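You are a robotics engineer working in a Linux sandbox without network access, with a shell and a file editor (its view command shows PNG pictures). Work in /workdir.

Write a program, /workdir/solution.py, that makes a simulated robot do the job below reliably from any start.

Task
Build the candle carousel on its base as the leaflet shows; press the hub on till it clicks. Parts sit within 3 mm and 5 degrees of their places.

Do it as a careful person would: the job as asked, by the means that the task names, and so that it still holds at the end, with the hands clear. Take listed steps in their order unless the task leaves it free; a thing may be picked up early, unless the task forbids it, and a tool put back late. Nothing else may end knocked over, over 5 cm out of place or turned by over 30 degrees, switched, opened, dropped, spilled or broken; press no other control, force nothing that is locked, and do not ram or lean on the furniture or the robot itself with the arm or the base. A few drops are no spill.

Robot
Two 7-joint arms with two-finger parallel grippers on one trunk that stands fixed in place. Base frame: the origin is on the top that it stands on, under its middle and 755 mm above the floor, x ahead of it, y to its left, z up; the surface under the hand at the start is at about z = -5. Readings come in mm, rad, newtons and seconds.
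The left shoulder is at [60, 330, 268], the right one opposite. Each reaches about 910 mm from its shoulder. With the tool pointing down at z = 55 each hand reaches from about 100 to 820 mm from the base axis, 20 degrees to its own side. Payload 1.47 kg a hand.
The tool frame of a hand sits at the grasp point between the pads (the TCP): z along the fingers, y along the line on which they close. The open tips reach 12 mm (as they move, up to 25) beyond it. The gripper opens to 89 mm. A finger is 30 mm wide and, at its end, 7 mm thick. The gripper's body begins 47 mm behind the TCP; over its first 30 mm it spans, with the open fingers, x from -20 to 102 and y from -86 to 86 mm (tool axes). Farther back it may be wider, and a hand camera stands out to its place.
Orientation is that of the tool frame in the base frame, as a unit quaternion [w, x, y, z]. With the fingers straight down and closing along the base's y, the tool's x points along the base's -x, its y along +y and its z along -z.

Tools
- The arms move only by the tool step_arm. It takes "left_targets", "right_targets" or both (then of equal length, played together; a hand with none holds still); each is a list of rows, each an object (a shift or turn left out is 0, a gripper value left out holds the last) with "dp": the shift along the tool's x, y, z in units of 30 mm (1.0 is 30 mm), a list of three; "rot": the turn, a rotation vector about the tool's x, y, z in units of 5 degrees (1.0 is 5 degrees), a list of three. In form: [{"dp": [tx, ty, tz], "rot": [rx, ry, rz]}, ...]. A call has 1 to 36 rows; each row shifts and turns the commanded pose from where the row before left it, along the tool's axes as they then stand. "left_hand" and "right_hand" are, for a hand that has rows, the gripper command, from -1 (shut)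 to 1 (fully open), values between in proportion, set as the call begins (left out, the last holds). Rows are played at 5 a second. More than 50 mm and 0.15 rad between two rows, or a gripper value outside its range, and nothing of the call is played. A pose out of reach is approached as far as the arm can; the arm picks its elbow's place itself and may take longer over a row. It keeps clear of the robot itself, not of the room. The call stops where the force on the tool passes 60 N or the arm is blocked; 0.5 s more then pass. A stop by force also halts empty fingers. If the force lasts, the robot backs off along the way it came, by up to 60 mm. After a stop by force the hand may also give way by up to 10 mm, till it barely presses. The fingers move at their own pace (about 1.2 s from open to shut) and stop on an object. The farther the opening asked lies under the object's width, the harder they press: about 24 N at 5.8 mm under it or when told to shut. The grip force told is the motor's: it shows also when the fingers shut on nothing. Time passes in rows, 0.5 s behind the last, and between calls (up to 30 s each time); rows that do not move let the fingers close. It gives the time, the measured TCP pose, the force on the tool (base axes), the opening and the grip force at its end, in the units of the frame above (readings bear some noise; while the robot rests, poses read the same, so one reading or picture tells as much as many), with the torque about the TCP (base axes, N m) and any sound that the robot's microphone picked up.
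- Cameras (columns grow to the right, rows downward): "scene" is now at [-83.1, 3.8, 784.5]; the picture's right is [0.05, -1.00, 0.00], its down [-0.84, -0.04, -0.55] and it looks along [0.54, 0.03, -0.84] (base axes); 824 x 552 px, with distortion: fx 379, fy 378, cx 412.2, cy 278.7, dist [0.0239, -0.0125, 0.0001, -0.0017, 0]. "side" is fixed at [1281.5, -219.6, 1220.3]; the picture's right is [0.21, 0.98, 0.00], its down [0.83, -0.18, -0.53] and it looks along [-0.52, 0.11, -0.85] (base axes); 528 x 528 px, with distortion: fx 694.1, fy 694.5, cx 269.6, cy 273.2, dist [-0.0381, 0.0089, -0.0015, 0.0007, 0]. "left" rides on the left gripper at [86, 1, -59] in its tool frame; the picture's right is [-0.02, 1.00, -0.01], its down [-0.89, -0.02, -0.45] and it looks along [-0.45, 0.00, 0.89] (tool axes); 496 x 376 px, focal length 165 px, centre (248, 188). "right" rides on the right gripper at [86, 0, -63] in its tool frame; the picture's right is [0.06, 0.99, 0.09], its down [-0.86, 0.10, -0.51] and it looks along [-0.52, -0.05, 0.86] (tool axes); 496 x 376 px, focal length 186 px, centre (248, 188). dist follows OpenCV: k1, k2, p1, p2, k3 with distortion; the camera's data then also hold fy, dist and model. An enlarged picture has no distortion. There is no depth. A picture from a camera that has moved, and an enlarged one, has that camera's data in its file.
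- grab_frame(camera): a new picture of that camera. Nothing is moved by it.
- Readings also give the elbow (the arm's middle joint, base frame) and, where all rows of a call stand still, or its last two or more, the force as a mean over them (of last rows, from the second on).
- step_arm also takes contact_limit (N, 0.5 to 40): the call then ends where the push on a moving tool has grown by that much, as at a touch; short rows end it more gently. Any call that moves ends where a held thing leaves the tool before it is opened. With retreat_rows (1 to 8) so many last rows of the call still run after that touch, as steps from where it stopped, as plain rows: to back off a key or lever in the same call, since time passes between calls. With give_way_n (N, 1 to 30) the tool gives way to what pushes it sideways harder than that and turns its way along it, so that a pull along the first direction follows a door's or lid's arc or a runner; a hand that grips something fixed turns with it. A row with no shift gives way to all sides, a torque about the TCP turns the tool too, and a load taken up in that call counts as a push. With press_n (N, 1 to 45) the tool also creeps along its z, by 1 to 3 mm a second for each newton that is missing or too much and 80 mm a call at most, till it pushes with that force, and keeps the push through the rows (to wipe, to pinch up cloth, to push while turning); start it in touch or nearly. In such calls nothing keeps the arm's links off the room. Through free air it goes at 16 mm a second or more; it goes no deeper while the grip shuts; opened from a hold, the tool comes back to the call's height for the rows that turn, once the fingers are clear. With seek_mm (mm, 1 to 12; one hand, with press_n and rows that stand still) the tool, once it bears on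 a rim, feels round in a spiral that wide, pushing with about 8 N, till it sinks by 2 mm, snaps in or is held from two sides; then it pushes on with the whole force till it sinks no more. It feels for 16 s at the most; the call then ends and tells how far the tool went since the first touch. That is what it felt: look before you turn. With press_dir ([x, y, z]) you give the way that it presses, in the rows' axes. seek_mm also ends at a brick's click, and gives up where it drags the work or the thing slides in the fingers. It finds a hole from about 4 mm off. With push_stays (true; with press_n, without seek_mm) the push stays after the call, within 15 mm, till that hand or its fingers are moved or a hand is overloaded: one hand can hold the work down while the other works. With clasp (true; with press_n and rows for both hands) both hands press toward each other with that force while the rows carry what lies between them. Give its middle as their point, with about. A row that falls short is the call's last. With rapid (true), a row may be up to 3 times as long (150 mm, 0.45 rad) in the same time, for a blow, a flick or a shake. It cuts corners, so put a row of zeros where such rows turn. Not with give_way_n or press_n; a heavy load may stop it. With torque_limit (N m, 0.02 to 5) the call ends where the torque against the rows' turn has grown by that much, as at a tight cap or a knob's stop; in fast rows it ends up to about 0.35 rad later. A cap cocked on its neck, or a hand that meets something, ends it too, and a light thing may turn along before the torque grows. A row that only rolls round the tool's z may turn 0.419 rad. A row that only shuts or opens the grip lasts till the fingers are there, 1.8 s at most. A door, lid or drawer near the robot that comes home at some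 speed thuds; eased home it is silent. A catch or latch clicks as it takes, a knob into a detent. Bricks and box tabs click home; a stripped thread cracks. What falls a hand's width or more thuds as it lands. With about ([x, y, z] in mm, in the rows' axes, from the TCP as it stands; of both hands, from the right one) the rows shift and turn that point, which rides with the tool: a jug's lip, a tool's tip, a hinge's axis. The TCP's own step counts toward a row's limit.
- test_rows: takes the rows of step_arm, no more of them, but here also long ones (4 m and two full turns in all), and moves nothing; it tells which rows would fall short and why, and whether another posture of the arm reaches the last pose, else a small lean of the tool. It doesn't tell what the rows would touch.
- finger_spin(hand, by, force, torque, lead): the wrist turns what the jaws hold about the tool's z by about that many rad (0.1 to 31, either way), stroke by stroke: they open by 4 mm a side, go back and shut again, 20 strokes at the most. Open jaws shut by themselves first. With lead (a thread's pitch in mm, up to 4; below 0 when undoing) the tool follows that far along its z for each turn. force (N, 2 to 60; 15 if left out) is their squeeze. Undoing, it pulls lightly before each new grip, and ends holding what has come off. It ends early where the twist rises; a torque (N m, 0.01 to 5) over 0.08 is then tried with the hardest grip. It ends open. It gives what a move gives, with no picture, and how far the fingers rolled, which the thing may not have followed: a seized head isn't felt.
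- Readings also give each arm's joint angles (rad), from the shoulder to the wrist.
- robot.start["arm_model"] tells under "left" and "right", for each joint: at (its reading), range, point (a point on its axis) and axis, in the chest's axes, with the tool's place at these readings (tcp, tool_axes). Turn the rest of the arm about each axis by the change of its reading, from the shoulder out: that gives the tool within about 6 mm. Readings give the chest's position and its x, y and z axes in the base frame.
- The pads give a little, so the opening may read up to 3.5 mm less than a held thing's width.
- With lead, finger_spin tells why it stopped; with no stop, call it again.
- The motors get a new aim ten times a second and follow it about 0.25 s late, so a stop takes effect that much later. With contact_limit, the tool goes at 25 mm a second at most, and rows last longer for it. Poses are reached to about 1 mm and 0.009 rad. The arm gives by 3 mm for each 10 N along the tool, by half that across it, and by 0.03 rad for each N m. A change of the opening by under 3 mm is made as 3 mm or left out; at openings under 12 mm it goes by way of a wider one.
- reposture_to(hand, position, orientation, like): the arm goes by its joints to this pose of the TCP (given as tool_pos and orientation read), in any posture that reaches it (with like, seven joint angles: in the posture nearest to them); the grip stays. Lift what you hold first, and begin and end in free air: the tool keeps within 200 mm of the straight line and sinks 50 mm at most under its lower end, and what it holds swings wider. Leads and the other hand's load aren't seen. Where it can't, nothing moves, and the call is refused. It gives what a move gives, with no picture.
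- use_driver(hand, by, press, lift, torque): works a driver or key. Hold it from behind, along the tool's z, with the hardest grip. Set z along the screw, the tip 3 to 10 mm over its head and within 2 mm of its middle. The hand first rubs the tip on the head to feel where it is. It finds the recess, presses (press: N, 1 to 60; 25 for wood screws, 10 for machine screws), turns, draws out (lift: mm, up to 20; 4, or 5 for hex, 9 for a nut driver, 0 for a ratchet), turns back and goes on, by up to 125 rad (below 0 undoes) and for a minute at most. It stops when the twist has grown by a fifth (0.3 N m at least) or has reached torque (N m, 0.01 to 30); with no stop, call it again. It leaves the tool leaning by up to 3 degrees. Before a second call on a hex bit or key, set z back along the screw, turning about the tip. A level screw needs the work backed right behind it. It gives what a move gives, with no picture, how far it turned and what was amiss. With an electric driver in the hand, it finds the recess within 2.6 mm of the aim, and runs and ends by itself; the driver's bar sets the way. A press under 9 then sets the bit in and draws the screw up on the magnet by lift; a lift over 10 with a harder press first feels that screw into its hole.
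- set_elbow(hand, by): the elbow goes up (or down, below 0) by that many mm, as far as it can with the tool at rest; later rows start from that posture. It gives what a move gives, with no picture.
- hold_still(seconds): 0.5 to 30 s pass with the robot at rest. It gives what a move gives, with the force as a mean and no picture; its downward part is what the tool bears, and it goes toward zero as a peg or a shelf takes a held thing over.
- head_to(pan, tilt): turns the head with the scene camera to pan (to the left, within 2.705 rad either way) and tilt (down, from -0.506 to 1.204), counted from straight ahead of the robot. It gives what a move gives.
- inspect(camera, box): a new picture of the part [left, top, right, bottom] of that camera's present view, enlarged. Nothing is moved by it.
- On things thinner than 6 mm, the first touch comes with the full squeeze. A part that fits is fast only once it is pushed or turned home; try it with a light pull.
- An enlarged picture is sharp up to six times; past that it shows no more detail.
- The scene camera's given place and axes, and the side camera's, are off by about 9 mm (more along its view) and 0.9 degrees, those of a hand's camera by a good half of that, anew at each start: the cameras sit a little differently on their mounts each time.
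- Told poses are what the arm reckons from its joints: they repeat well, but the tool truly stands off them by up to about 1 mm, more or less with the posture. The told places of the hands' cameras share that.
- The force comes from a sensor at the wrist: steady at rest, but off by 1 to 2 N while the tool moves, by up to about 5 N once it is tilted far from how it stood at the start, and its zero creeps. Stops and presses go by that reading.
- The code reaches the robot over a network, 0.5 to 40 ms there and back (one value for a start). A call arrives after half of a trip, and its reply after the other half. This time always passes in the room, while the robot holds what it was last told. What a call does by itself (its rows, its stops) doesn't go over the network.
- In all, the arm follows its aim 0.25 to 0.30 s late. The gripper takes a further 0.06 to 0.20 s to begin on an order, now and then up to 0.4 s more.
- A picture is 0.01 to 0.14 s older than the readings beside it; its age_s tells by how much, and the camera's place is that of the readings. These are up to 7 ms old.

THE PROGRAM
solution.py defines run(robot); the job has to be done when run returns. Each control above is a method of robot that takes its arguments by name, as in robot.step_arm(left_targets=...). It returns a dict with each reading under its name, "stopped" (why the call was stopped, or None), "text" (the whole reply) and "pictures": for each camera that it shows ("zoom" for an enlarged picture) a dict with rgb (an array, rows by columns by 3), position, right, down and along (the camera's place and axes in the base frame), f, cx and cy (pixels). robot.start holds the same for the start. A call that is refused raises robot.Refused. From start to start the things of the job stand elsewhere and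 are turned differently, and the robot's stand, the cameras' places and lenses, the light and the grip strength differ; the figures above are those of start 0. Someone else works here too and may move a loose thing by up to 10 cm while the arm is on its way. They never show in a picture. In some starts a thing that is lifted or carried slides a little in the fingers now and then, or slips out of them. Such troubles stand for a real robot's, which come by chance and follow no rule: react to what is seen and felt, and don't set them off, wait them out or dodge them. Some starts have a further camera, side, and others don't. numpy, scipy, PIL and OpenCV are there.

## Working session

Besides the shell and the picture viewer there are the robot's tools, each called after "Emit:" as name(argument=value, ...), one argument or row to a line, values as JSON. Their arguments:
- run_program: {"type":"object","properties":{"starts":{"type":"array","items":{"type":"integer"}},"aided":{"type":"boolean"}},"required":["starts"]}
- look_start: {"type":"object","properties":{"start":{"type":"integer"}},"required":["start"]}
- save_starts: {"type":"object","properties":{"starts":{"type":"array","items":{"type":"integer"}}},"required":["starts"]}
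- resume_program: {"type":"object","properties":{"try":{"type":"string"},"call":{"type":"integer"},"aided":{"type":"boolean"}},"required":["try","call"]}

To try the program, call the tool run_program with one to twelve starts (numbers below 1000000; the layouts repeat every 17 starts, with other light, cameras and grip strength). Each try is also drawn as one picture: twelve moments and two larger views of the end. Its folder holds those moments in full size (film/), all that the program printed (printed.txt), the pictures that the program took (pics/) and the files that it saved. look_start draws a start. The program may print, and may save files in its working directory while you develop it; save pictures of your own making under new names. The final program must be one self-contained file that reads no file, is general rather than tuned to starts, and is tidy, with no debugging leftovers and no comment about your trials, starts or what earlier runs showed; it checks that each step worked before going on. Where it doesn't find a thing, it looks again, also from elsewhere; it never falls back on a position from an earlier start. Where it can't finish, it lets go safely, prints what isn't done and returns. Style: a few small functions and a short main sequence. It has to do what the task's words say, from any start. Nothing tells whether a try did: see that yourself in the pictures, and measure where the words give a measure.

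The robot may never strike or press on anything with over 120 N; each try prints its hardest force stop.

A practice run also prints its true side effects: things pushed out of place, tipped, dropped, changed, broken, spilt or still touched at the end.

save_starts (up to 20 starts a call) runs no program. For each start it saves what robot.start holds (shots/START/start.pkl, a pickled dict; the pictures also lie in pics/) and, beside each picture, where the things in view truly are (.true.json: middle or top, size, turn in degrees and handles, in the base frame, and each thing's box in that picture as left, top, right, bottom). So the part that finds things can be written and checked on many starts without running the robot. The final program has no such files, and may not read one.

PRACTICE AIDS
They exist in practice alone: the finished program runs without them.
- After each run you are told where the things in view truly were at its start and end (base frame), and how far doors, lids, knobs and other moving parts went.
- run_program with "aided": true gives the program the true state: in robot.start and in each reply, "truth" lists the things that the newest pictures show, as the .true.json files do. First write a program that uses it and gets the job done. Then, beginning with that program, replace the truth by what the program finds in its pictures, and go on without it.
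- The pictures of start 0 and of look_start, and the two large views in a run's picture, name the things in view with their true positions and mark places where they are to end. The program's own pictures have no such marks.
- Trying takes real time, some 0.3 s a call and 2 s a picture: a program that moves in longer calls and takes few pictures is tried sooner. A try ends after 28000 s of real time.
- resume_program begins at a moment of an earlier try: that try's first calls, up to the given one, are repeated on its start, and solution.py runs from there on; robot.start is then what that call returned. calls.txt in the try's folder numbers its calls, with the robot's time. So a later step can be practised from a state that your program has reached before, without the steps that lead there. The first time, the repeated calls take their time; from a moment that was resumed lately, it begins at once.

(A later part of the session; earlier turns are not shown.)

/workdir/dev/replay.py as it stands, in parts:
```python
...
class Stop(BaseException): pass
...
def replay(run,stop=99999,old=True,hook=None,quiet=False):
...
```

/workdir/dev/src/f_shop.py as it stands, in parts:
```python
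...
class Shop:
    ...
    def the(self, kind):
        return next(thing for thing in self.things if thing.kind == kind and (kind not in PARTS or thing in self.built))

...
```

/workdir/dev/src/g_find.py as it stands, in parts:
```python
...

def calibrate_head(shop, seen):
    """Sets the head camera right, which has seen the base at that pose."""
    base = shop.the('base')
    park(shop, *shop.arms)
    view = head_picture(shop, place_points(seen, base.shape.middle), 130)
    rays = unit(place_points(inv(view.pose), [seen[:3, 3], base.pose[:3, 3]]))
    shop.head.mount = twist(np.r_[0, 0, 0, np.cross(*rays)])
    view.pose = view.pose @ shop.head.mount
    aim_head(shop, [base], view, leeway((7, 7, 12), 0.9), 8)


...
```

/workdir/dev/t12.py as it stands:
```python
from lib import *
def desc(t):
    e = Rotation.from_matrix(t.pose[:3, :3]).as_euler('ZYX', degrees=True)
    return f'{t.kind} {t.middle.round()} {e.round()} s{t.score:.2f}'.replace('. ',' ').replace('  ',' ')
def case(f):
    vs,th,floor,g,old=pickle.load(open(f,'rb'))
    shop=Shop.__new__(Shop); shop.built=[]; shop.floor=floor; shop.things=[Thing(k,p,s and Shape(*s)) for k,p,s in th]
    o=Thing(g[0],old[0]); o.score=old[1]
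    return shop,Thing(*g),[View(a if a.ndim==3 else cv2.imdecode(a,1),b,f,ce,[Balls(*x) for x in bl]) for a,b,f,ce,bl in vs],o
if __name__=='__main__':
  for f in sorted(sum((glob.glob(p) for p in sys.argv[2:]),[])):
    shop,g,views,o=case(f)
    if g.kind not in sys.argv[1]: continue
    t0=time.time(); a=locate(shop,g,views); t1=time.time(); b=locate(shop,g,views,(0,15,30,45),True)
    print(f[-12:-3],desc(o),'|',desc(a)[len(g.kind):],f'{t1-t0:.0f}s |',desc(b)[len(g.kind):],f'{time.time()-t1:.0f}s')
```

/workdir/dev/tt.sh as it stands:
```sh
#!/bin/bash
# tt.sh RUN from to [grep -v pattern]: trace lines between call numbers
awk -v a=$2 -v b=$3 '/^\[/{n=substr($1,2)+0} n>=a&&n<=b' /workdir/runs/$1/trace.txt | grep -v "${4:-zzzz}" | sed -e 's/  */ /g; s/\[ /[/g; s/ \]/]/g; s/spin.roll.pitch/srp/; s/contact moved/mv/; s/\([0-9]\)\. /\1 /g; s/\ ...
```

Emit:
run_program(
  starts=[220,212,221,224,228,213,214,215,217,219,229,237],
)

```text
start 220: the program ran to its end; ended at 1210 s after 884 calls; force stops 0; side effects: none; picture: runs/034_start220/film.png
truly, at the start (base frame, mm): carousel base middle [569.0, -32.0, 32.0], turned 93.0 degrees; carousel turntable middle [442.0, 321.0, 76.0], turned 40.0 degrees; carousel fir middle [512.0, 133.0, 49.0], turned 100.0 degrees; carousel snowman middle [452.0, 261.0, 20.0], turned -92.0 degrees; tealight middle [575.0, 173.0, 18.0], turned -65.0 degrees; carousel post middle [443.0, 121.0, 73.0], turned 100.0 degrees; tealight middle [558.0, 268.0, 18.0], turned -63.0 degrees; carousel post middle [430.0, 190.0, 73.0], turned 102.0 degrees; carousel beam middle [644.0, 200.0, 21.0], turned -77.0 degrees; carousel vane middle [754.0, -184.0, 10.0], turned -124.0 degrees; carousel vane middle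 [616.0, -221.0, 25.0], turned -80.0 degrees; carousel vane middle [527.0, -237.0, 25.0], turned -80.0 degrees; carousel vane middle [749.0, -336.0, 13.0], turned -146.0 degrees; carousel vane middle [641.0, -364.0, 25.0], turned -80.0 degrees; carousel vane middle [506.0, -425.0, 9.0], turned -67.0 degrees; vane hub middle [607.0, 339.0, 33.0], turned 63.0 degrees
truly, at the end (base frame, mm): carousel base middle [569.0, -32.0, 32.0], turned 93.0 degrees; carousel turntable middle [569.0, -31.0, 108.0], turned 92.0 degrees; carousel fir middle [570.0, -66.0, 77.0], turned -60.0 degrees; carousel snowman middle [568.0, 3.0, 72.0], turned -133.0 degrees; tealight middle [496.0, -35.0, 36.0], turned 171.0 degrees; carousel post middle [566.0, 38.0, 88.0], turned 130.0 degrees; tealight middle [643.0, -29.0, 36.0], turned 39.0 degrees; carousel post middle [573.0, -102.0, 88.0], turned 150.0 degrees; carousel beam middle [569.0, -32.0, 144.0], turned -87.0 degrees; carousel vane middle [509.0, -71.0, 178.0], turned -146.0 degrees; carousel vane middle [574.0, -103.0, 178.0], turned -86.0 degrees; carousel vane middle [505.0, 0.0, 178.0], turned 154.0 degrees; carousel vane middle [629.0, 9.0, 178.0], turned 34.0 degrees; carousel vane middle [564.0, 40.0, 178.0], turned 94.0 degrees; carousel vane middle [634.0, -63.0, 178.0], turned -26.0 degrees; vane hub middle [569.0, -31.0, 185.0], turned 94.0 degrees
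Setback: the vane cannot be put there as it is held.
The carousel is built.
[884] END setbacks 1 real 1736s cpu 213s sim 1209.7

start 212: the program ran to its end; ended at 1268 s after 884 calls; force stops 0; side effects: none; picture: runs/034_start212/film.png
truly, at the start (base frame, mm): carousel base middle [463.0, -225.0, 27.0], turned 64.0 degrees; carousel turntable middle [479.0, 188.0, 71.0], turned -44.0 degrees; carousel fir middle [475.0, -86.0, 39.0], turned -25.0 degrees; carousel snowman middle [471.0, 2.0, 39.0], turned -178.0 degrees; tealight middle [535.0, -96.0, 14.0], turned -50.0 degrees; carousel post middle [385.0, -48.0, 68.0], turned -45.0 degrees; tealight middle [568.0, 20.0, 14.0], turned 135.0 degrees; carousel post middle [403.0, 20.0, 68.0], turned 75.0 degrees; carousel beam middle [610.0, -51.0, 16.0], turned 75.0 degrees; carousel vane middle [551.0, -425.0, 5.0], turned 81.0 degrees; carousel vane middle [397.0, -431.0, 20.0], turned -105.0 degrees; carousel vane middle [310.0, -408.0, 20.0], turned -105.0 degrees; carousel vane middle [446.0, -594.0, 20.0], turned -105.0 degrees; carousel vane middle [359.0, -571.0, 20.0], turned -105.0 degrees; carousel vane middle [272.0, -548.0, 20.0], turned -105.0 degrees; vane hub middle [591.0, 115.0, 28.0], turned -153.0 degrees
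truly, at the end (base frame, mm): carousel base middle [462.0, -224.0, 27.0], turned 63.0 degrees; carousel turntable middle [462.0, -224.0, 103.0], turned 63.0 degrees; carousel fir middle [446.0, -255.0, 72.0], turned 123.0 degrees; carousel snowman middle [477.0, -194.0, 67.0], turned 104.0 degrees; tealight middle [396.0, -191.0, 31.0], turned 65.0 degrees; carousel post middle [493.0, -161.0, 83.0], turned 63.0 degrees; tealight middle [528.0, -258.0, 31.0], turned 108.0 degrees; carousel post middle [430.0, -286.0, 83.0], turned -87.0 degrees; carousel beam middle [462.0, -224.0, 139.0], turned 63.0 degrees; carousel vane middle [534.0, -220.0, 173.0], turned 3.0 degrees; carousel vane middle [423.0, -164.0, 173.0], turned 123.0 degrees; carousel vane middle [430.0, -288.0, 173.0], turned -117.0 degrees; carousel vane middle [502.0, -284.0, 173.0], turned -57.0 degrees; carousel vane middle [494.0, -160.0, 173.0], turned 63.0 degrees; carousel vane middle [390.0, -228.0, 173.0], turned -177.0 degrees; vane hub middle [462.0, -224.0, 180.0], turned 3.0 degrees
Setback: the hub has slipped out of the fingers.
The carousel is built.
[884] END setbacks 1 real 1779s cpu 243s sim 1268.3

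start 221: the program ran to its end; ended at 1108 s after 780 calls; force stops 0; side effects: none; picture: runs/034_start221/film.png
truly, at the start (base frame, mm): carousel base middle [454.0, -78.0, 31.0], turned -59.0 degrees; carousel turntable middle [232.0, 214.0, 75.0], turned -160.0 degrees; carousel fir middle [386.0, 57.0, 48.0], turned 120.0 degrees; carousel snowman middle [351.0, 118.0, 43.0], turned 120.0 degrees; tealight middle [427.0, 168.0, 18.0], turned -51.0 degrees; carousel post middle [325.0, 22.0, 73.0], turned 120.0 degrees; tealight middle [374.0, 235.0, 18.0], turned 17.0 degrees; carousel post middle [290.0, 83.0, 73.0], turned 120.0 degrees; carousel beam middle [486.0, 179.0, 20.0], turned -60.0 degrees; carousel vane middle [683.0, -195.0, 25.0], turned -60.0 degrees; carousel vane middle [605.0, -240.0, 25.0], turned -60.0 degrees; carousel vane middle [493.0, -274.0, 16.0], turned -12.0 degrees; carousel vane middle [782.0, -279.0, 16.0], turned 149.0 degrees; carousel vane middle [678.0, -365.0, 25.0], turned -60.0 degrees; carousel vane middle [600.0, -411.0, 25.0], turned -60.0 degrees; vane hub middle [400.0, 341.0, 32.0], turned -91.0 degrees
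truly, at the end (base frame, mm): carousel base middle [454.0, -78.0, 31.0], turned -58.0 degrees; carousel turntable middle [454.0, -78.0, 107.0], turned 121.0 degrees; carousel fir middle [472.0, -107.0, 77.0], turned 93.0 degrees; carousel snowman middle [437.0, -48.0, 72.0], turned -117.0 degrees; tealight middle [517.0, -39.0, 36.0], turned -40.0 degrees; carousel post middle [418.0, -18.0, 87.0], turned 77.0 degrees; tealight middle [392.0, -117.0, 36.0], turned -114.0 degrees; carousel post middle [491.0, -137.0, 87.0], turned 46.0 degrees; carousel beam middle [455.0, -77.0, 143.0], turned -58.0 degrees; carousel vane middle [490.0, -140.0, 177.0], turned -61.0 degrees; carousel vane middle [419.0, -15.0, 177.0], turned 119.0 degrees; carousel vane middle [491.0, -16.0, 177.0], turned 59.0 degrees; carousel vane middle [382.0, -77.0, 177.0], turned 179.0 degrees; carousel vane middle [526.0, -78.0, 177.0], turned -1.0 degrees; carousel vane middle [418.0, -140.0, 177.0], turned -121.0 degrees; vane hub middle [454.0, -78.0, 185.0], turned 179.0 degrees
Setback: the beam has slipped out of the fingers.
The carousel is built.
[780] END setbacks 1 real 1646s cpu 210s sim 1108.2

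start 224: the program ran to its end; ended at 1240 s after 879 calls; force stops 0; side effects: none; picture: runs/034_start224/film.png
truly, at the start (base frame, mm): carousel base middle [463.0, -73.0, 27.0], turned 131.0 degrees; carousel turntable middle [205.0, 141.0, 71.0], turned -133.0 degrees; carousel fir middle [338.0, 44.0, 44.0], turned -160.0 degrees; carousel snowman middle [363.0, 98.0, 15.0], turned 93.0 degrees; tealight middle [367.0, 127.0, 14.0], turned 177.0 degrees; carousel post middle [276.0, -28.0, 65.0], turned 109.0 degrees; tealight middle [331.0, 169.0, 14.0], turned -50.0 degrees; carousel post middle [231.0, 77.0, 65.0], turned 32.0 degrees; carousel beam middle [431.0, 184.0, 16.0], turned -59.0 degrees; carousel vane middle [673.0, -154.0, 20.0], turned -50.0 degrees; carousel vane middle [604.0, -212.0, 20.0], turned -50.0 degrees; carousel vane middle [535.0, -269.0, 20.0], turned -50.0 degrees; carousel vane middle [766.0, -265.0, 20.0], turned -50.0 degrees; carousel vane middle [697.0, -323.0, 20.0], turned -50.0 degrees; carousel vane middle [628.0, -381.0, 20.0], turned -50.0 degrees; vane hub middle [309.0, 338.0, 28.0], turned 119.0 degrees
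truly, at the end (base frame, mm): carousel base middle [463.0, -73.0, 27.0], turned 131.0 degrees; carousel turntable middle [463.0, -72.0, 103.0], turned 130.0 degrees; carousel fir middle [485.0, -99.0, 73.0], turned 175.0 degrees; carousel snowman middle [441.0, -47.0, 68.0], turned 13.0 degrees; tealight middle [519.0, -24.0, 31.0], turned 172.0 degrees; carousel post middle [510.0, -126.0, 83.0], turned -154.0 degrees; tealight middle [408.0, -121.0, 31.0], turned -158.0 degrees; carousel post middle [418.0, -20.0, 83.0], turned 35.0 degrees; carousel beam middle [464.0, -73.0, 139.0], turned -49.0 degrees; carousel vane middle [510.0, -127.0, 173.0], turned -50.0 degrees; carousel vane middle [417.0, -17.0, 173.0], turned 130.0 degrees; carousel vane middle [488.0, -5.0, 173.0], turned 70.0 degrees; carousel vane middle [534.0, -60.0, 173.0], turned 10.0 degrees; carousel vane middle [439.0, -140.0, 173.0], turned -110.0 degrees; carousel vane middle [393.0, -85.0, 173.0], turned -170.0 degrees; vane hub middle [463.0, -72.0, 180.0], turned -50.0 degrees
Setback: the snowman has slipped out of the fingers.
Setback: the snowman is no longer where it was.
The carousel is built.
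[879] END setbacks 2 real 1768s cpu 230s sim 1239.6

start 228: the program ran to its end; ended at 1156 s after 802 calls; force stops 0; side effects: none; picture: runs/034_start228/film.png
truly, at the start (base frame, mm): carousel base middle [537.0, -116.0, 32.0], turned 87.0 degrees; carousel turntable middle [450.0, 278.0, 76.0], turned 103.0 degrees; carousel fir middle [466.0, 5.0, 20.0], turned 176.0 degrees; carousel snowman middle [467.0, 144.0, 44.0], turned 108.0 degrees; tealight middle [549.0, 129.0, 18.0], turned -68.0 degrees; carousel post middle [395.0, 76.0, 73.0], turned 88.0 degrees; tealight middle [545.0, 207.0, 18.0], turned -171.0 degrees; carousel post middle [398.0, 146.0, 73.0], turned 0.0 degrees; carousel beam middle [623.0, 145.0, 21.0], turned -99.0 degrees; carousel vane middle [582.0, -298.0, 25.0], turned -92.0 degrees; carousel vane middle [492.0, -294.0, 25.0], turned -92.0 degrees; carousel vane middle [402.0, -291.0, 25.0], turned -92.0 degrees; carousel vane middle [577.0, -443.0, 25.0], turned -92.0 degrees; carousel vane middle [487.0, -439.0, 25.0], turned -92.0 degrees; carousel vane middle [397.0, -436.0, 25.0], turned -92.0 degrees; vane hub middle [637.0, 312.0, 33.0], turned 144.0 degrees
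truly, at the end (base frame, mm): carousel base middle [537.0, -116.0, 32.0], turned 87.0 degrees; carousel turntable middle [538.0, -117.0, 108.0], turned 86.0 degrees; carousel fir middle [536.0, -150.0, 77.0], turned 11.0 degrees; carousel snowman middle [540.0, -83.0, 72.0], turned -145.0 degrees; tealight middle [463.0, -112.0, 36.0], turned 75.0 degrees; carousel post middle [541.0, -47.0, 88.0], turned 101.0 degrees; tealight middle [612.0, -121.0, 36.0], turned -82.0 degrees; carousel post middle [533.0, -186.0, 88.0], turned 130.0 degrees; carousel beam middle [537.0, -116.0, 144.0], turned -93.0 degrees; carousel vane middle [542.0, -45.0, 178.0], turned 87.0 degrees; carousel vane middle [534.0, -188.0, 178.0], turned -93.0 degrees; carousel vane middle [477.0, -77.0, 178.0], turned 147.0 degrees; carousel vane middle [598.0, -156.0, 177.0], turned -33.0 degrees; carousel vane middle [473.0, -149.0, 178.0], turned -153.0 degrees; carousel vane middle [602.0, -84.0, 178.0], turned 27.0 degrees; vane hub middle [538.0, -117.0, 185.0], turned -153.0 degrees
Setback: the vane cannot be put there as it is held.
The carousel is built.
[802] END setbacks 1 real 1583s cpu 202s sim 1155.6

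start 213: the program ran to its end; ended at 1149 s after 823 calls; force stops 0; side effects: none; picture: runs/034_start213/film.png
truly, at the start (base frame, mm): carousel base middle [381.0, -40.0, 32.0], turned 47.0 degrees; carousel turntable middle [84.0, 128.0, 76.0], turned 156.0 degrees; carousel fir middle [589.0, 3.0, 45.0], turned 2.0 degrees; carousel snowman middle [440.0, 152.0, 40.0], turned 172.0 degrees; tealight middle [493.0, 77.0, 19.0], turned 39.0 degrees; carousel post middle [244.0, -14.0, 70.0], turned -24.0 degrees; tealight middle [250.0, 179.0, 19.0], turned -36.0 degrees; carousel post middle [177.0, 52.0, 74.0], turned 161.0 degrees; carousel beam middle [315.0, 208.0, 21.0], turned -31.0 degrees; carousel vane middle [637.0, -87.0, 25.0], turned -41.0 degrees; carousel vane middle [578.0, -155.0, 25.0], turned -41.0 degrees; carousel vane middle [518.0, -222.0, 25.0], turned -41.0 degrees; carousel vane middle [746.0, -183.0, 25.0], turned -41.0 degrees; carousel vane middle [687.0, -251.0, 25.0], turned -41.0 degrees; carousel vane middle [627.0, -318.0, 25.0], turned -41.0 degrees; vane hub middle [245.0, 319.0, 33.0], turned 32.0 degrees
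truly, at the end (base frame, mm): carousel base middle [381.0, -40.0, 32.0], turned 47.0 degrees; carousel turntable middle [381.0, -39.0, 108.0], turned -133.0 degrees; carousel fir middle [405.0, -15.0, 78.0], turned -20.0 degrees; carousel snowman middle [358.0, -64.0, 73.0], turned 59.0 degrees; tealight middle [436.0, -90.0, 36.0], turned -33.0 degrees; carousel post middle [429.0, 12.0, 88.0], turned 17.0 degrees; tealight middle [327.0, 10.0, 36.0], turned 49.0 degrees; carousel post middle [333.0, -91.0, 88.0], turned 103.0 degrees; carousel beam middle [381.0, -40.0, 144.0], turned 47.0 degrees; carousel vane middle [332.0, -92.0, 178.0], turned -133.0 degrees; carousel vane middle [451.0, -56.0, 178.0], turned -13.0 degrees; carousel vane middle [360.0, 29.0, 178.0], turned 107.0 degrees; carousel vane middle [431.0, 13.0, 178.0], turned 47.0 degrees; carousel vane middle [402.0, -108.0, 178.0], turned -73.0 degrees; carousel vane middle [311.0, -23.0, 178.0], turned 167.0 degrees; vane hub middle [381.0, -39.0, 185.0], turned -13.0 degrees
The carousel is built.
[823] END setbacks 0 real 1668s cpu 217s sim 1148.6

start 214: the program ran to its end; ended at 1249 s after 827 calls; force stops 0; side effects: none; picture: runs/034_start214/film.png
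truly, at the start (base frame, mm): carousel base middle [485.0, -84.0, 35.0], turned 29.0 degrees; carousel turntable middle [307.0, 222.0, 79.0], turned -40.0 degrees; carousel fir middle [655.0, -86.0, 47.0], turned -66.0 degrees; carousel snowman middle [475.0, 60.0, 23.0], turned -142.0 degrees; tealight middle [518.0, 107.0, 22.0], turned 122.0 degrees; carousel post middle [375.0, 28.0, 76.0], turned 91.0 degrees; tealight middle [434.0, 202.0, 22.0], turned 177.0 degrees; carousel post middle [357.0, 95.0, 76.0], turned 105.0 degrees; carousel beam middle [572.0, 120.0, 24.0], turned -105.0 degrees; carousel vane middle [676.0, -195.0, 16.0], turned 129.0 degrees; carousel vane middle [575.0, -299.0, 28.0], turned -75.0 degrees; carousel vane middle [376.0, -397.0, 8.0], turned 32.0 degrees; carousel vane middle [699.0, -416.0, 28.0], turned -75.0 degrees; carousel vane middle [612.0, -439.0, 28.0], turned -75.0 degrees; carousel vane middle [525.0, -462.0, 28.0], turned -75.0 degrees; vane hub middle [528.0, 336.0, 36.0], turned -174.0 degrees
truly, at the end (base frame, mm): carousel base middle [485.0, -83.0, 35.0], turned 28.0 degrees; carousel turntable middle [485.0, -83.0, 111.0], turned 28.0 degrees; carousel fir middle [456.0, -99.0, 80.0], turned -150.0 degrees; carousel snowman middle [516.0, -67.0, 75.0], turned 133.0 degrees; tealight middle [520.0, -148.0, 39.0], turned 79.0 degrees; carousel post middle [423.0, -116.0, 91.0], turned -111.0 degrees; tealight middle [450.0, -17.0, 39.0], turned -110.0 degrees; carousel post middle [547.0, -50.0, 91.0], turned 80.0 degrees; carousel beam middle [485.0, -83.0, 147.0], turned 28.0 degrees; carousel vane middle [484.0, -155.0, 181.0], turned -91.0 degrees; carousel vane middle [486.0, -11.0, 181.0],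 turned 89.0 degrees; carousel vane middle [548.0, -48.0, 181.0], turned 29.0 degrees; carousel vane middle [423.0, -118.0, 181.0], turned -151.0 degrees; carousel vane middle [547.0, -120.0, 181.0], turned -31.0 degrees; carousel vane middle [424.0, -45.0, 181.0], turned 149.0 degrees; vane hub middle [485.0, -83.0, 188.0], turned 149.0 degrees
The carousel is built.
[827] END setbacks 0 real 1831s cpu 324s sim 1249.4

start 215: the program ran to its end; ended at 1045 s after 746 calls; force stops 0; side effects: none; picture: runs/034_start215/film.png
truly, at the start (base frame, mm): carousel base middle [437.0, -79.0, 32.0], turned 110.0 degrees; carousel turntable middle [193.0, 221.0, 76.0], turned -147.0 degrees; carousel fir middle [329.0, 35.0, 44.0], turned -140.0 degrees; carousel snowman middle [305.0, 131.0, 44.0], turned 119.0 degrees; tealight middle [383.0, 150.0, 19.0], turned 172.0 degrees; carousel post middle [277.0, 36.0, 73.0], turned 119.0 degrees; tealight middle [341.0, 207.0, 19.0], turned -165.0 degrees; carousel post middle [243.0, 97.0, 73.0], turned 115.0 degrees; carousel beam middle [439.0, 181.0, 21.0], turned 97.0 degrees; carousel vane middle [665.0, -148.0, 10.0], turned -115.0 degrees; carousel vane middle [550.0, -233.0, 25.0], turned -61.0 degrees; carousel vane middle [471.0, -276.0, 25.0], turned -61.0 degrees; carousel vane middle [699.0, -317.0, 25.0], turned -61.0 degrees; carousel vane middle [620.0, -360.0, 25.0], turned -61.0 degrees; carousel vane middle [541.0, -403.0, 25.0], turned -61.0 degrees; vane hub middle [334.0, 339.0, 33.0], turned -168.0 degrees
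truly, at the end (base frame, mm): carousel base middle [438.0, -80.0, 32.0], turned 110.0 degrees; carousel turntable middle [438.0, -80.0, 108.0], turned 108.0 degrees; carousel fir middle [449.0, -112.0, 77.0], turned 166.0 degrees; carousel snowman middle [428.0, -48.0, 72.0], turned -104.0 degrees; tealight middle [507.0, -55.0, 36.0], turned -152.0 degrees; carousel post middle [414.0, -14.0, 88.0], turned 140.0 degrees; tealight middle [368.0, -105.0, 36.0], turned 64.0 degrees; carousel post middle [462.0, -146.0, 88.0], turned 17.0 degrees; carousel beam middle [439.0, -80.0, 144.0], turned 110.0 degrees; carousel vane middle [368.0, -65.0, 178.0], turned 169.0 degrees; carousel vane middle [486.0, -26.0, 178.0], turned 49.0 degrees; carousel vane middle [415.0, -12.0, 178.0], turned 109.0 degrees; carousel vane middle [509.0, -93.0, 178.0], turned -11.0 degrees; carousel vane middle [462.0, -148.0, 178.0], turned -71.0 degrees; carousel vane middle [391.0, -134.0, 178.0], turned -131.0 degrees; vane hub middle [438.0, -80.0, 185.0], turned -131.0 degrees
The carousel is built.
[746] END setbacks 0 real 1515s cpu 192s sim 1045.2

start 217: the program ran to its end; ended at 1284 s after 920 calls; force stops 0; side effects: none; picture: runs/034_start217/film.png
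truly, at the start (base frame, mm): carousel base middle [544.0, -364.0, 32.0], turned 85.0 degrees; carousel turntable middle [495.0, 41.0, 76.0], turned -141.0 degrees; carousel fir middle [481.0, -90.0, 20.0], turned -177.0 degrees; carousel snowman middle [604.0, -198.0, 40.0], turned 149.0 degrees; tealight middle [598.0, -130.0, 19.0], turned -36.0 degrees; carousel post middle [443.0, -146.0, 74.0], turned 81.0 degrees; tealight middle [625.0, -26.0, 19.0], turned -50.0 degrees; carousel post middle [454.0, -77.0, 74.0], turned -134.0 degrees; carousel beam middle [671.0, -132.0, 21.0], turned -111.0 degrees; carousel vane middle [582.0, -540.0, 25.0], turned -99.0 degrees; carousel vane middle [493.0, -526.0, 25.0], turned -99.0 degrees; carousel vane middle [404.0, -511.0, 25.0], turned -99.0 degrees; carousel vane middle [559.0, -683.0, 25.0], turned -99.0 degrees; carousel vane middle [470.0, -669.0, 25.0], turned -99.0 degrees; carousel vane middle [381.0, -654.0, 25.0], turned -99.0 degrees; vane hub middle [703.0, 36.0, 33.0], turned -162.0 degrees
truly, at the end (base frame, mm): carousel base middle [544.0, -363.0, 32.0], turned 86.0 degrees; carousel turntable middle [544.0, -363.0, 108.0], turned 85.0 degrees; carousel fir middle [541.0, -397.0, 78.0], turned 149.0 degrees; carousel snowman middle [548.0, -329.0, 73.0], turned -109.0 degrees; tealight middle [618.0, -369.0, 36.0], turned 15.0 degrees; carousel post middle [549.0, -293.0, 88.0], turned -19.0 degrees; tealight middle [471.0, -358.0, 36.0], turned 162.0 degrees; carousel post middle [539.0, -433.0, 88.0], turned -85.0 degrees; carousel beam middle [545.0, -363.0, 144.0], turned -94.0 degrees; carousel vane middle [604.0, -404.0, 178.0], turned -34.0 degrees; carousel vane middle [539.0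, -435.0, 178.0], turned -94.0 degrees; carousel vane middle [549.0, -291.0, 178.0], turned 86.0 degrees; carousel vane middle [480.0, -395.0, 178.0], turned -154.0 degrees; carousel vane middle [485.0, -322.0, 178.0], turned 146.0 degrees; carousel vane middle [609.0, -332.0, 178.0], turned 26.0 degrees; vane hub middle [544.0, -363.0, 185.0], turned -94.0 degrees
Setback: the fingers met something on the way to the fir.
Setback: the fingers met something on the way to the fir.
Setback: stopped (right hand): the held thing left the tool; the commanded pose is now the measured one.
Setback: the fir has slipped out of the fingers.
The carousel is built.
[920] END setbacks 4 real 1802s cpu 241s sim 1284.1

start 219: the program ran to its end; ended at 26 s after 48 calls; force stops 0; side effects: none; picture: runs/034_start219/film.png
truly, at the start (base frame, mm): carousel base middle [465.0, -45.0, 35.0], turned 125.0 degrees; carousel turntable middle [130.0, 127.0, 76.0], turned 103.0 degrees; carousel fir middle [304.0, 88.0, 48.0], turned -109.0 degrees; carousel snowman middle [545.0, 96.0, 31.0], turned 21.0 degrees; tealight middle [389.0, 100.0, 22.0], turned -145.0 degrees; carousel post middle [269.0, 44.0, 73.0], turned -30.0 degrees; tealight middle [280.0, 178.0, 22.0], turned -87.0 degrees; carousel post middle [232.0, 76.0, 77.0], turned 128.0 degrees; carousel beam middle [428.0, 202.0, 24.0], turned -32.0 degrees; carousel vane middle [658.0, -147.0, 28.0], turned -52.0 degrees; carousel vane middle [587.0, -202.0, 28.0], turned -52.0 degrees; carousel vane middle [516.0, -257.0, 29.0], turned -52.0 degrees; carousel vane middle [747.0, -261.0, 28.0], turned -52.0 degrees; carousel vane middle [676.0, -317.0, 28.0], turned -52.0 degrees;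 carousel vane middle [605.0, -372.0, 28.0], turned -52.0 degrees; vane hub middle [242.0, 294.0, 36.0], turned -172.0 degrees
truly, at the end (base frame, mm): carousel base middle [465.0, -45.0, 35.0], turned 125.0 degrees; carousel turntable middle [130.0, 127.0, 76.0], turned 103.0 degrees; carousel fir middle [304.0, 88.0, 48.0], turned -109.0 degrees; carousel snowman middle [545.0, 96.0, 31.0], turned 21.0 degrees; tealight middle [389.0, 100.0, 22.0], turned -145.0 degrees; carousel post middle [269.0, 44.0, 73.0], turned -30.0 degrees; tealight middle [280.0, 178.0, 22.0], turned -87.0 degrees; carousel post middle [232.0, 76.0, 77.0], turned 128.0 degrees; carousel beam middle [428.0, 202.0, 24.0], turned -32.0 degrees; carousel vane middle [658.0, -147.0, 28.0], turned -52.0 degrees; carousel vane middle [587.0, -202.0, 28.0], turned -52.0 degrees; carousel vane middle [516.0, -257.0, 29.0], turned -52.0 degrees; carousel vane middle [747.0, -261.0, 28.0], turned -52.0 degrees; carousel vane middle [676.0, -317.0, 28.0], turned -52.0 degrees; carousel vane middle [605.0, -372.0, 28.0], turned -52.0 degrees; vane hub middle [242.0, 294.0, 36.0], turned -172.0 degrees
Setback: the base is not to be seen.
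Setback: the base is not to be seen.
Setback: the base is not to be seen.
Setback: the base is not to be seen.
Stopped: the work place cannot be made out. Not built in: turntable, snowman, fir, tealight, tealight, post, post, beam, hub, vane, vane, vane, vane, vane, vane.
[48] END setbacks 4 real 129s cpu 17s sim 25.7

start 229: the program ran to its end; ended at 1260 s after 889 calls; force stops 0; side effects: none; picture: runs/034_start229/film.png
truly, at the start (base frame, mm): carousel base middle [463.0, -225.0, 27.0], turned 64.0 degrees; carousel turntable middle [479.0, 188.0, 71.0], turned -44.0 degrees; carousel fir middle [475.0, -86.0, 39.0], turned -25.0 degrees; carousel snowman middle [471.0, 2.0, 39.0], turned -178.0 degrees; tealight middle [535.0, -96.0, 14.0], turned -50.0 degrees; carousel post middle [385.0, -48.0, 68.0], turned -45.0 degrees; tealight middle [568.0, 20.0, 14.0], turned 135.0 degrees; carousel post middle [403.0, 20.0, 68.0], turned 75.0 degrees; carousel beam middle [610.0, -51.0, 16.0], turned 75.0 degrees; carousel vane middle [559.0, -425.0, 4.0], turned 79.0 degrees; carousel vane middle [397.0, -431.0, 20.0], turned -105.0 degrees; carousel vane middle [310.0, -408.0, 20.0], turned -105.0 degrees; carousel vane middle [446.0, -594.0, 20.0], turned -105.0 degrees; carousel vane middle [359.0, -571.0, 20.0], turned -105.0 degrees; carousel vane middle [272.0, -548.0, 20.0], turned -105.0 degrees; vane hub middle [591.0, 115.0, 28.0], turned -153.0 degrees
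truly, at the end (base frame, mm): carousel base middle [468.0, -227.0, 27.0], turned 63.0 degrees; carousel turntable middle [468.0, -226.0, 103.0], turned 63.0 degrees; carousel fir middle [453.0, -257.0, 72.0], turned 122.0 degrees; carousel snowman middle [483.0, -197.0, 67.0], turned -125.0 degrees; tealight middle [401.0, -193.0, 31.0], turned 81.0 degrees; carousel post middle [500.0, -164.0, 83.0], turned -107.0 degrees; tealight middle [533.0, -260.0, 31.0], turned 145.0 degrees; carousel post middle [436.0, -289.0, 83.0], turned 157.0 degrees; carousel beam middle [468.0, -226.0, 139.0], turned -117.0 degrees; carousel vane middle [396.0, -232.0, 173.0], turned -176.0 degrees; carousel vane middle [428.0, -167.0, 173.0], turned 124.0 degrees; carousel vane middle [508.0, -286.0, 173.0], turned -56.0 degrees; carousel vane middle [437.0, -291.0, 173.0], turned -116.0 degrees; carousel vane middle [500.0, -162.0, 173.0], turned 64.0 degrees; carousel vane middle [540.0, -221.0, 173.0], turned 4.0 degrees; vane hub middle [468.0, -226.0, 180.0], turned 64.0 degrees
Setback: the right camera does not show the base where it should be.
Setback: the right camera does not show the base where it should be.
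The carousel is built.
[889] END setbacks 2 real 1865s cpu 284s sim 1259.5

start 237: the program ran to its end; ended at 1079 s after 782 calls; force stops 0; side effects: none; picture: runs/034_start237/film.png
truly, at the start (base frame, mm): carousel base middle [569.0, -32.0, 32.0], turned 93.0 degrees; carousel turntable middle [442.0, 321.0, 76.0], turned 40.0 degrees; carousel fir middle [512.0, 133.0, 49.0], turned 100.0 degrees; carousel snowman middle [456.0, 232.0, 20.0], turned 9.0 degrees; tealight middle [575.0, 173.0, 18.0], turned -65.0 degrees; carousel post middle [443.0, 121.0, 73.0], turned 100.0 degrees; tealight middle [558.0, 268.0, 18.0], turned -63.0 degrees; carousel post middle [430.0, 190.0, 73.0], turned 101.0 degrees; carousel beam middle [644.0, 200.0, 21.0], turned -77.0 degrees; carousel vane middle [754.0, -183.0, 10.0], turned -124.0 degrees; carousel vane middle [616.0, -221.0, 25.0], turned -80.0 degrees; carousel vane middle [527.0, -237.0, 25.0], turned -80.0 degrees; carousel vane middle [750.0, -334.0, 13.0], turned -146.0 degrees; carousel vane middle [641.0, -364.0, 25.0], turned -80.0 degrees; carousel vane middle [505.0, -423.0, 10.0], turned -69.0 degrees; vane hub middle [607.0, 339.0, 33.0], turned 63.0 degrees
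truly, at the end (base frame, mm): carousel base middle [569.0, -31.0, 32.0], turned 93.0 degrees; carousel turntable middle [569.0, -31.0, 108.0], turned -90.0 degrees; carousel fir middle [568.0, 3.0, 77.0], turned 145.0 degrees; carousel snowman middle [569.0, -65.0, 72.0], turned 102.0 degrees; tealight middle [495.0, -35.0, 36.0], turned -97.0 degrees; carousel post middle [565.0, 39.0, 88.0], turned -37.0 degrees; tealight middle [643.0, -27.0, 36.0], turned -93.0 degrees; carousel post middle [573.0, -102.0, 88.0], turned 162.0 degrees; carousel beam middle [570.0, -31.0, 144.0], turned -87.0 degrees; carousel vane middle [507.0, -68.0, 178.0], turned -150.0 degrees; carousel vane middle [569.0, -103.0, 178.0], turned -90.0 degrees; carousel vane middle [506.0, 4.0, 178.0], turned 150.0 degrees; carousel vane middle [568.0, 41.0, 177.0], turned 90.0 degrees; carousel vane middle [631.0, -67.0, 178.0], turned -30.0 degrees; carousel vane middle [631.0, 5.0, 177.0], turned 31.0 degrees; vane hub middle [569.0, -31.0, 185.0], turned -150.0 degrees
The carousel is built.
[782] END setbacks 0 real 1539s cpu 190s sim 1078.9
```

View /workdir/runs/034_start219/film.png

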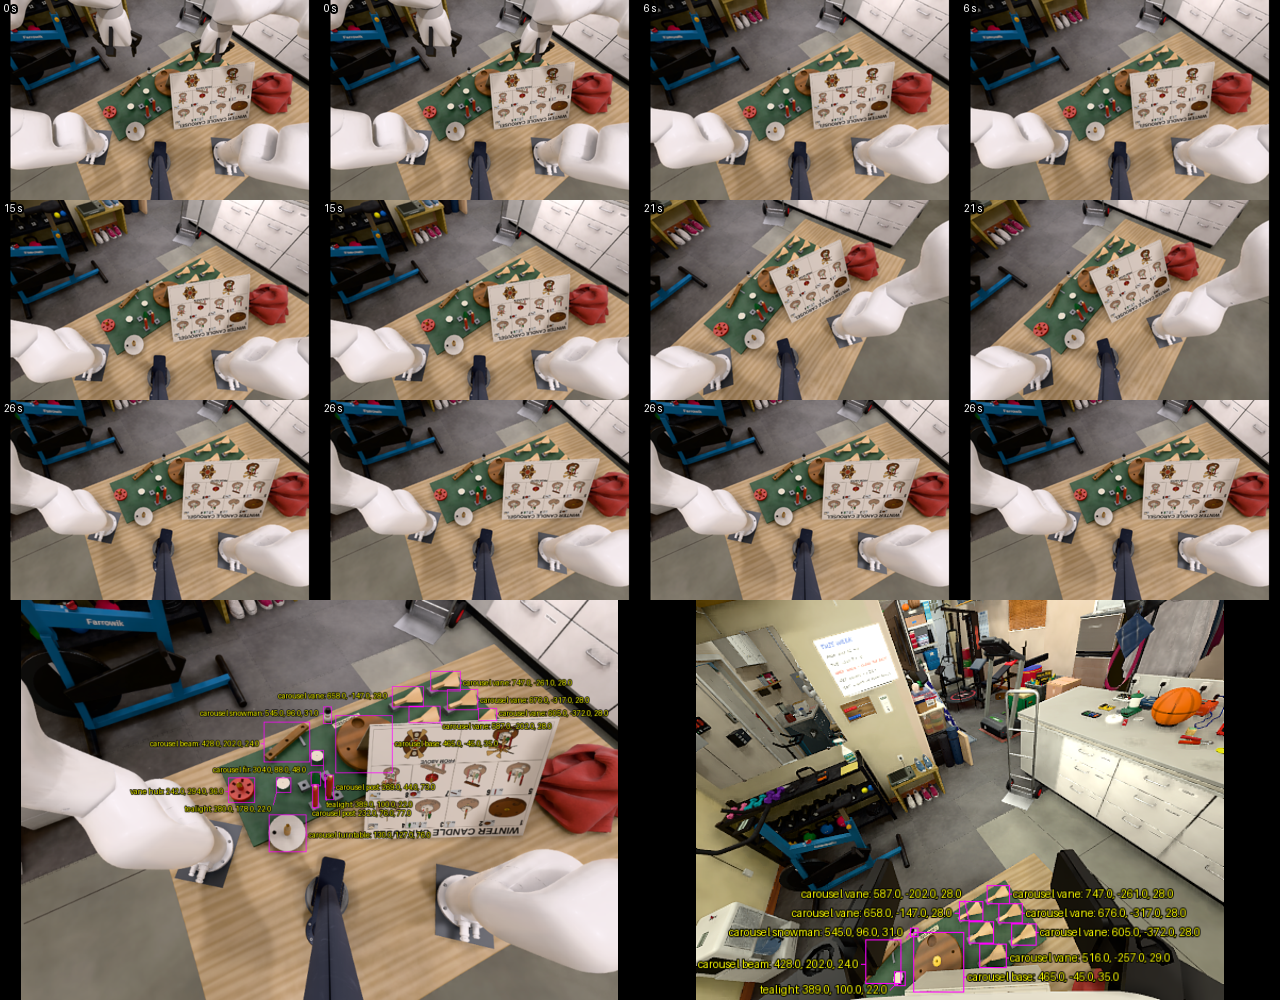

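```bash
cd /workdir/dev && ./tt.sh 034_start229 0 140 | head -20; grep -n "moved\|carousel" ../runs/034_start229/trace.txt | grep -v "in hand" | head; echo; ./tt.sh 034_start217 150 330 "in hand" | head -40
```

```text
[12] head [0 0 0] [0 0 0] tiles 6 stock hub0.89 post0.88 vane0.86 vane0.86 vane0.86 post0.86 turn0.86 vane0.83 vane0.81 beam0.76 teal0.73 teal0.72 snow0.77 vane0.63 fir0.60
Setback: the right camera does not show the base where it should be.
[29] head [0 0 0] [0 0 0] tiles 6 stock hub0.89 post0.87 turn0.87 vane0.86 vane0.86 post0.86 vane0.85 vane0.85 vane0.81 beam0.76 teal0.74 teal0.74 snow0.75 vane0.64 fir0.58
Setback: the right camera does not show the base where it should be.
[46] head [0 0 0] [0 0 0] tiles 6 stock hub0.90 vane0.87 turn0.87 vane0.85 post0.85 post0.85 vane0.83 vane0.83 vane0.81 beam0.76 teal0.74 teal0.73 snow0.71 vane0.60 fir0.60
[80] calibrated right [1.45 1.08 -14.12] [0.39 0.56 0.32] base [463.2 -226.1 31.7] ypr[63.4 0 0] s0.86
[115] calibrated left [-2.19 3.03 -11.5] [-0.15 0.19 -0.3] base [463.5 -225.4 30.7] ypr[63.9 -0 0] s0.86
[118] head [-6.17 12.72 1.58] [1.45 -0.89 -0.24] tiles 6 stock hub0.91 post0.88 turn0.88 post0.88 vane0.86 vane0.86 vane0.85 vane0.83 vane0.81 teal0.73 teal0.73 beam0.72 snow0.71 fir0.68 van
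[125] study turntable [472.6 188.9 70] ypr[12 -0.5 -0.4] s0.88 -> turntable [479 187.4 71.3] ypr[-43 -0 -0] s0.85 2.3s
[125] plan 4.4 left at[0 0 81] srp[150 0 -15] early0.0 lean15 0.3s
[133] held turntable [479.3 187.4 71.3] ypr[-43 0 0] s0.85 gap 17.9 off [0.3 -0.1 0.2] q [0.28 0.29 0.04 2.03 0.01 1.09 0.08]
[137] in hand s0.80 [0.76] mv [0.42 -0.54 -0.27] rot [-0.2 -0.3 0.2] lean 15 q [0.28 0.2 0.04 1.96 0.02 1.24 0.08]
42:[296]   carousel moved [ 3.1  -1.03  0.05] 0.54 rotor 1.8->1.8
44:[308]   carousel moved [-0.42 -0.79  0.06] -1.41 rotor 1.8->2.8
48:[320]   carousel moved [-1.77  0.32 -0.46] 1.31 rotor 3.7->3.7
58:[372]   carousel moved [ 1.36 -0.72  0.28] -0.20 rotor 3.8->3.8
101:[591]   carousel moved [-0.96  1.17 -0.41] -0.54 rotor 2.5->2.8
155:The carousel is built.

[151] held snowman [604.4 -197.7 39.5] ypr[104.6 -0 0.3] s0.77 gap 20.0 off [1.1 0.3 -0.3] q [0.24 0.5 0 1.84 -0 0.81 0.51]
[165] down 4 free [0.25 0.14 -1.15] F [-0.5 0.2 3.5]
[174] confirm snowman True [0.75, 0.59]
[195] study fir [478.3 -88.8 18.9] ypr[-89.8 81.9 180] s0.62 -> fir [481.1 -89.1 20.5] ypr[-89.1 83.9 -180] s0.77 2.0s
[195] plan none {'right': 2, 'left': 2}
[195] detour 22.1 right [0 0 23.5] lean15 0.7s
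Setback: the fingers met something on the way to the fir.
[215] study fir [481 -89.2 20.8] ypr[-88.9 83.8 180] s0.77 -> fir [481.2 -89.2 20.6] ypr[-89 83.8 180] s0.75 2.5s
[215] plan none {'right': 2, 'left': 2}
[215] detour 22.8 right [0 0 23.5] lean15 0.8s
Setback: the fingers met something on the way to the fir.
[234] study fir [481 -89 20.5] ypr[-89 83.7 179.4] s0.75 -> fir [481.3 -89.2 20.7] ypr[-89.1 83.8 180] s0.75 2.6s
[234] blocker post [453.8 -76.5 74] ypr[-150.8 0.2 -0] s0.86
[240] study post [453.8 -76.5 74] ypr[-150.8 0.2 -0] s0.86 -> post [453.9 -76.4 73.7] ypr[95.1 0.1 -0] s0.92 2.0s
[247] held post [453.6 -76.3 73.7] ypr[95.2 0 -0] s0.92 gap 15.6 off [0.3 0.7 0.4] q [0.55 0.12 0.03 2.2 -0.01 0.81 -0.04]
[269] anyhow fir [480.7 -88.9 20] ypr[-88 83.1 -180] s0.68
[269] study fir [481.2 -88.9 20.6] ypr[-88.7 84.5 180] s0.75 -> fir [480.7 -88.9 20] ypr[-88 83.2 180] s0.68 8.6s
[269] plan none {'right': 22, 'left': 22}
[269] detour 18.4 right [0 0 23.5] lean27 3.1s
[279] held fir [480.5 -88.8 20.3] ypr[-87.2 83 -179.2] s0.68 gap 26.8 off [-0.3 0.6 0.4] q [0.66 0.5 0 1.92 -0.45 1.05 -0.65]
[289] ! reposture_to stopped (right hand): the held thing left the tool; the commanded pose is now the measured one
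Setback: stopped (right hand): the held thing left the tool; the commanded pose is now the measured one.
Setback: the fir has slipped out of the fingers.
[312] study fir [476.8 4.7 40.2] ypr[-45.3 -0.1 0.2] s0.68 -> fir [473.3 -6 45.5] ypr[99.8 0.2 0] s0.78 2.0s
[312] plan 6.8 right at[0 0 23.5] srp[-0 0 15] early0.0 lean15 0.5s
[324] held fir [473.5 -5.3 45.5] ypr[99.8 0.2 -0.3] s0.78 gap 27.6 off [-0.4 0.5 0] q [0.77 0.41 -0.03 2.07 -0.43 0.64 1.7]
```

```bash
cd /workdir/dev && mkdir -p cal && cat > t35.py <<'EOF'
"""t35.py RUN...: saves the calibration views of runs (raw)"""
import sys,pickle
from replay import *
for run in sys.argv[1:]:
    def hook(G):
        cal,look=G['calibrate'],G['look']; st={'n':0}
        def lk(*a,**k):
            v=look(*a,**k)
            if 'v' in st: st['v']+=G['_views']([v])
            return v
        def calibrate(shop,arm,errors):
            st['v']=[]; things=G['_things'](shop); ok=None
            try: r=cal(shop,arm,errors); ok=(arm.camera.mount,shop.the('base').pose); return r
            finally:
                pickle.dump((st['v'],things,shop.floor,errors,ok),open(f'/workdir/dev/cal/{run}_{st["n"]}.pk','wb')); st['n']+=1
        def stop(*a): raise Stop('done')
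        G['look'],G['calibrate'],G['calibrate_head']=lk,calibrate,stop
    replay(run,hook=hook,quiet=True)
EOF
(python t35.py 034_start229 034_start220 034_start212 034_start221 034_start224 034_start228 033_start206 033_start216 033_start218 032_start104 &  python t35.py 034_start213 034_start214 034_start215 034_start217 034_start237 033_start205 033_start208 033_start209 033_start210 032_start100; wait) 2>&1 | sort | uniq -c; ls cal | wc -l; sed -n 1,20p t12.py
```

```text
Still running in the background as job /tmp/bash_jobs.1000/a3ca59bfd753 (pid 23651).
```

```bash
cat /tmp/bash_jobs.1000/a3ca59bfd753/stdout | cut -c1-250
```

```text
     20 STOP done
42
from lib import *
def desc(t):
    e = Rotation.from_matrix(t.pose[:3, :3]).as_euler('ZYX', degrees=True)
    return f'{t.kind} {t.middle.round()} {e.round()} s{t.score:.2f}'.replace('. ',' ').replace('  ',' ')
def case(f):
    vs,th,floor,g,old=pickle.load(open(f,'rb'))
    shop=Shop.__new__(Shop); shop.built=[]; shop.floor=floor; shop.things=[Thing(k,p,s and Shape(*s)) for k,p,s in th]
    o=Thing(g[0],old[0]); o.score=old[1]
    return shop,Thing(*g),[View(a if a.ndim==3 else cv2.imdecode(a,1),b,f,ce,[Balls(*x) for x in bl]) for a,b,f,ce,bl in vs],o
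if __name__=='__main__':
  for f in sorted(sum((glob.glob(p) for p in sys.argv[2:]),[])):
    shop,g,views,o=case(f)
    if g.kind not in sys.argv[1]: continue
    t0=time.time(); a=locate(shop,g,views); t1=time.time(); b=locate(shop,g,views,(0,15,30,45),True)
    print(f[-12:-3],desc(o),'|',desc(a)[len(g.kind):],f'{t1-t0:.0f}s |',desc(b)[len(g.kind):],f'{time.time()-t1:.0f}s')
```

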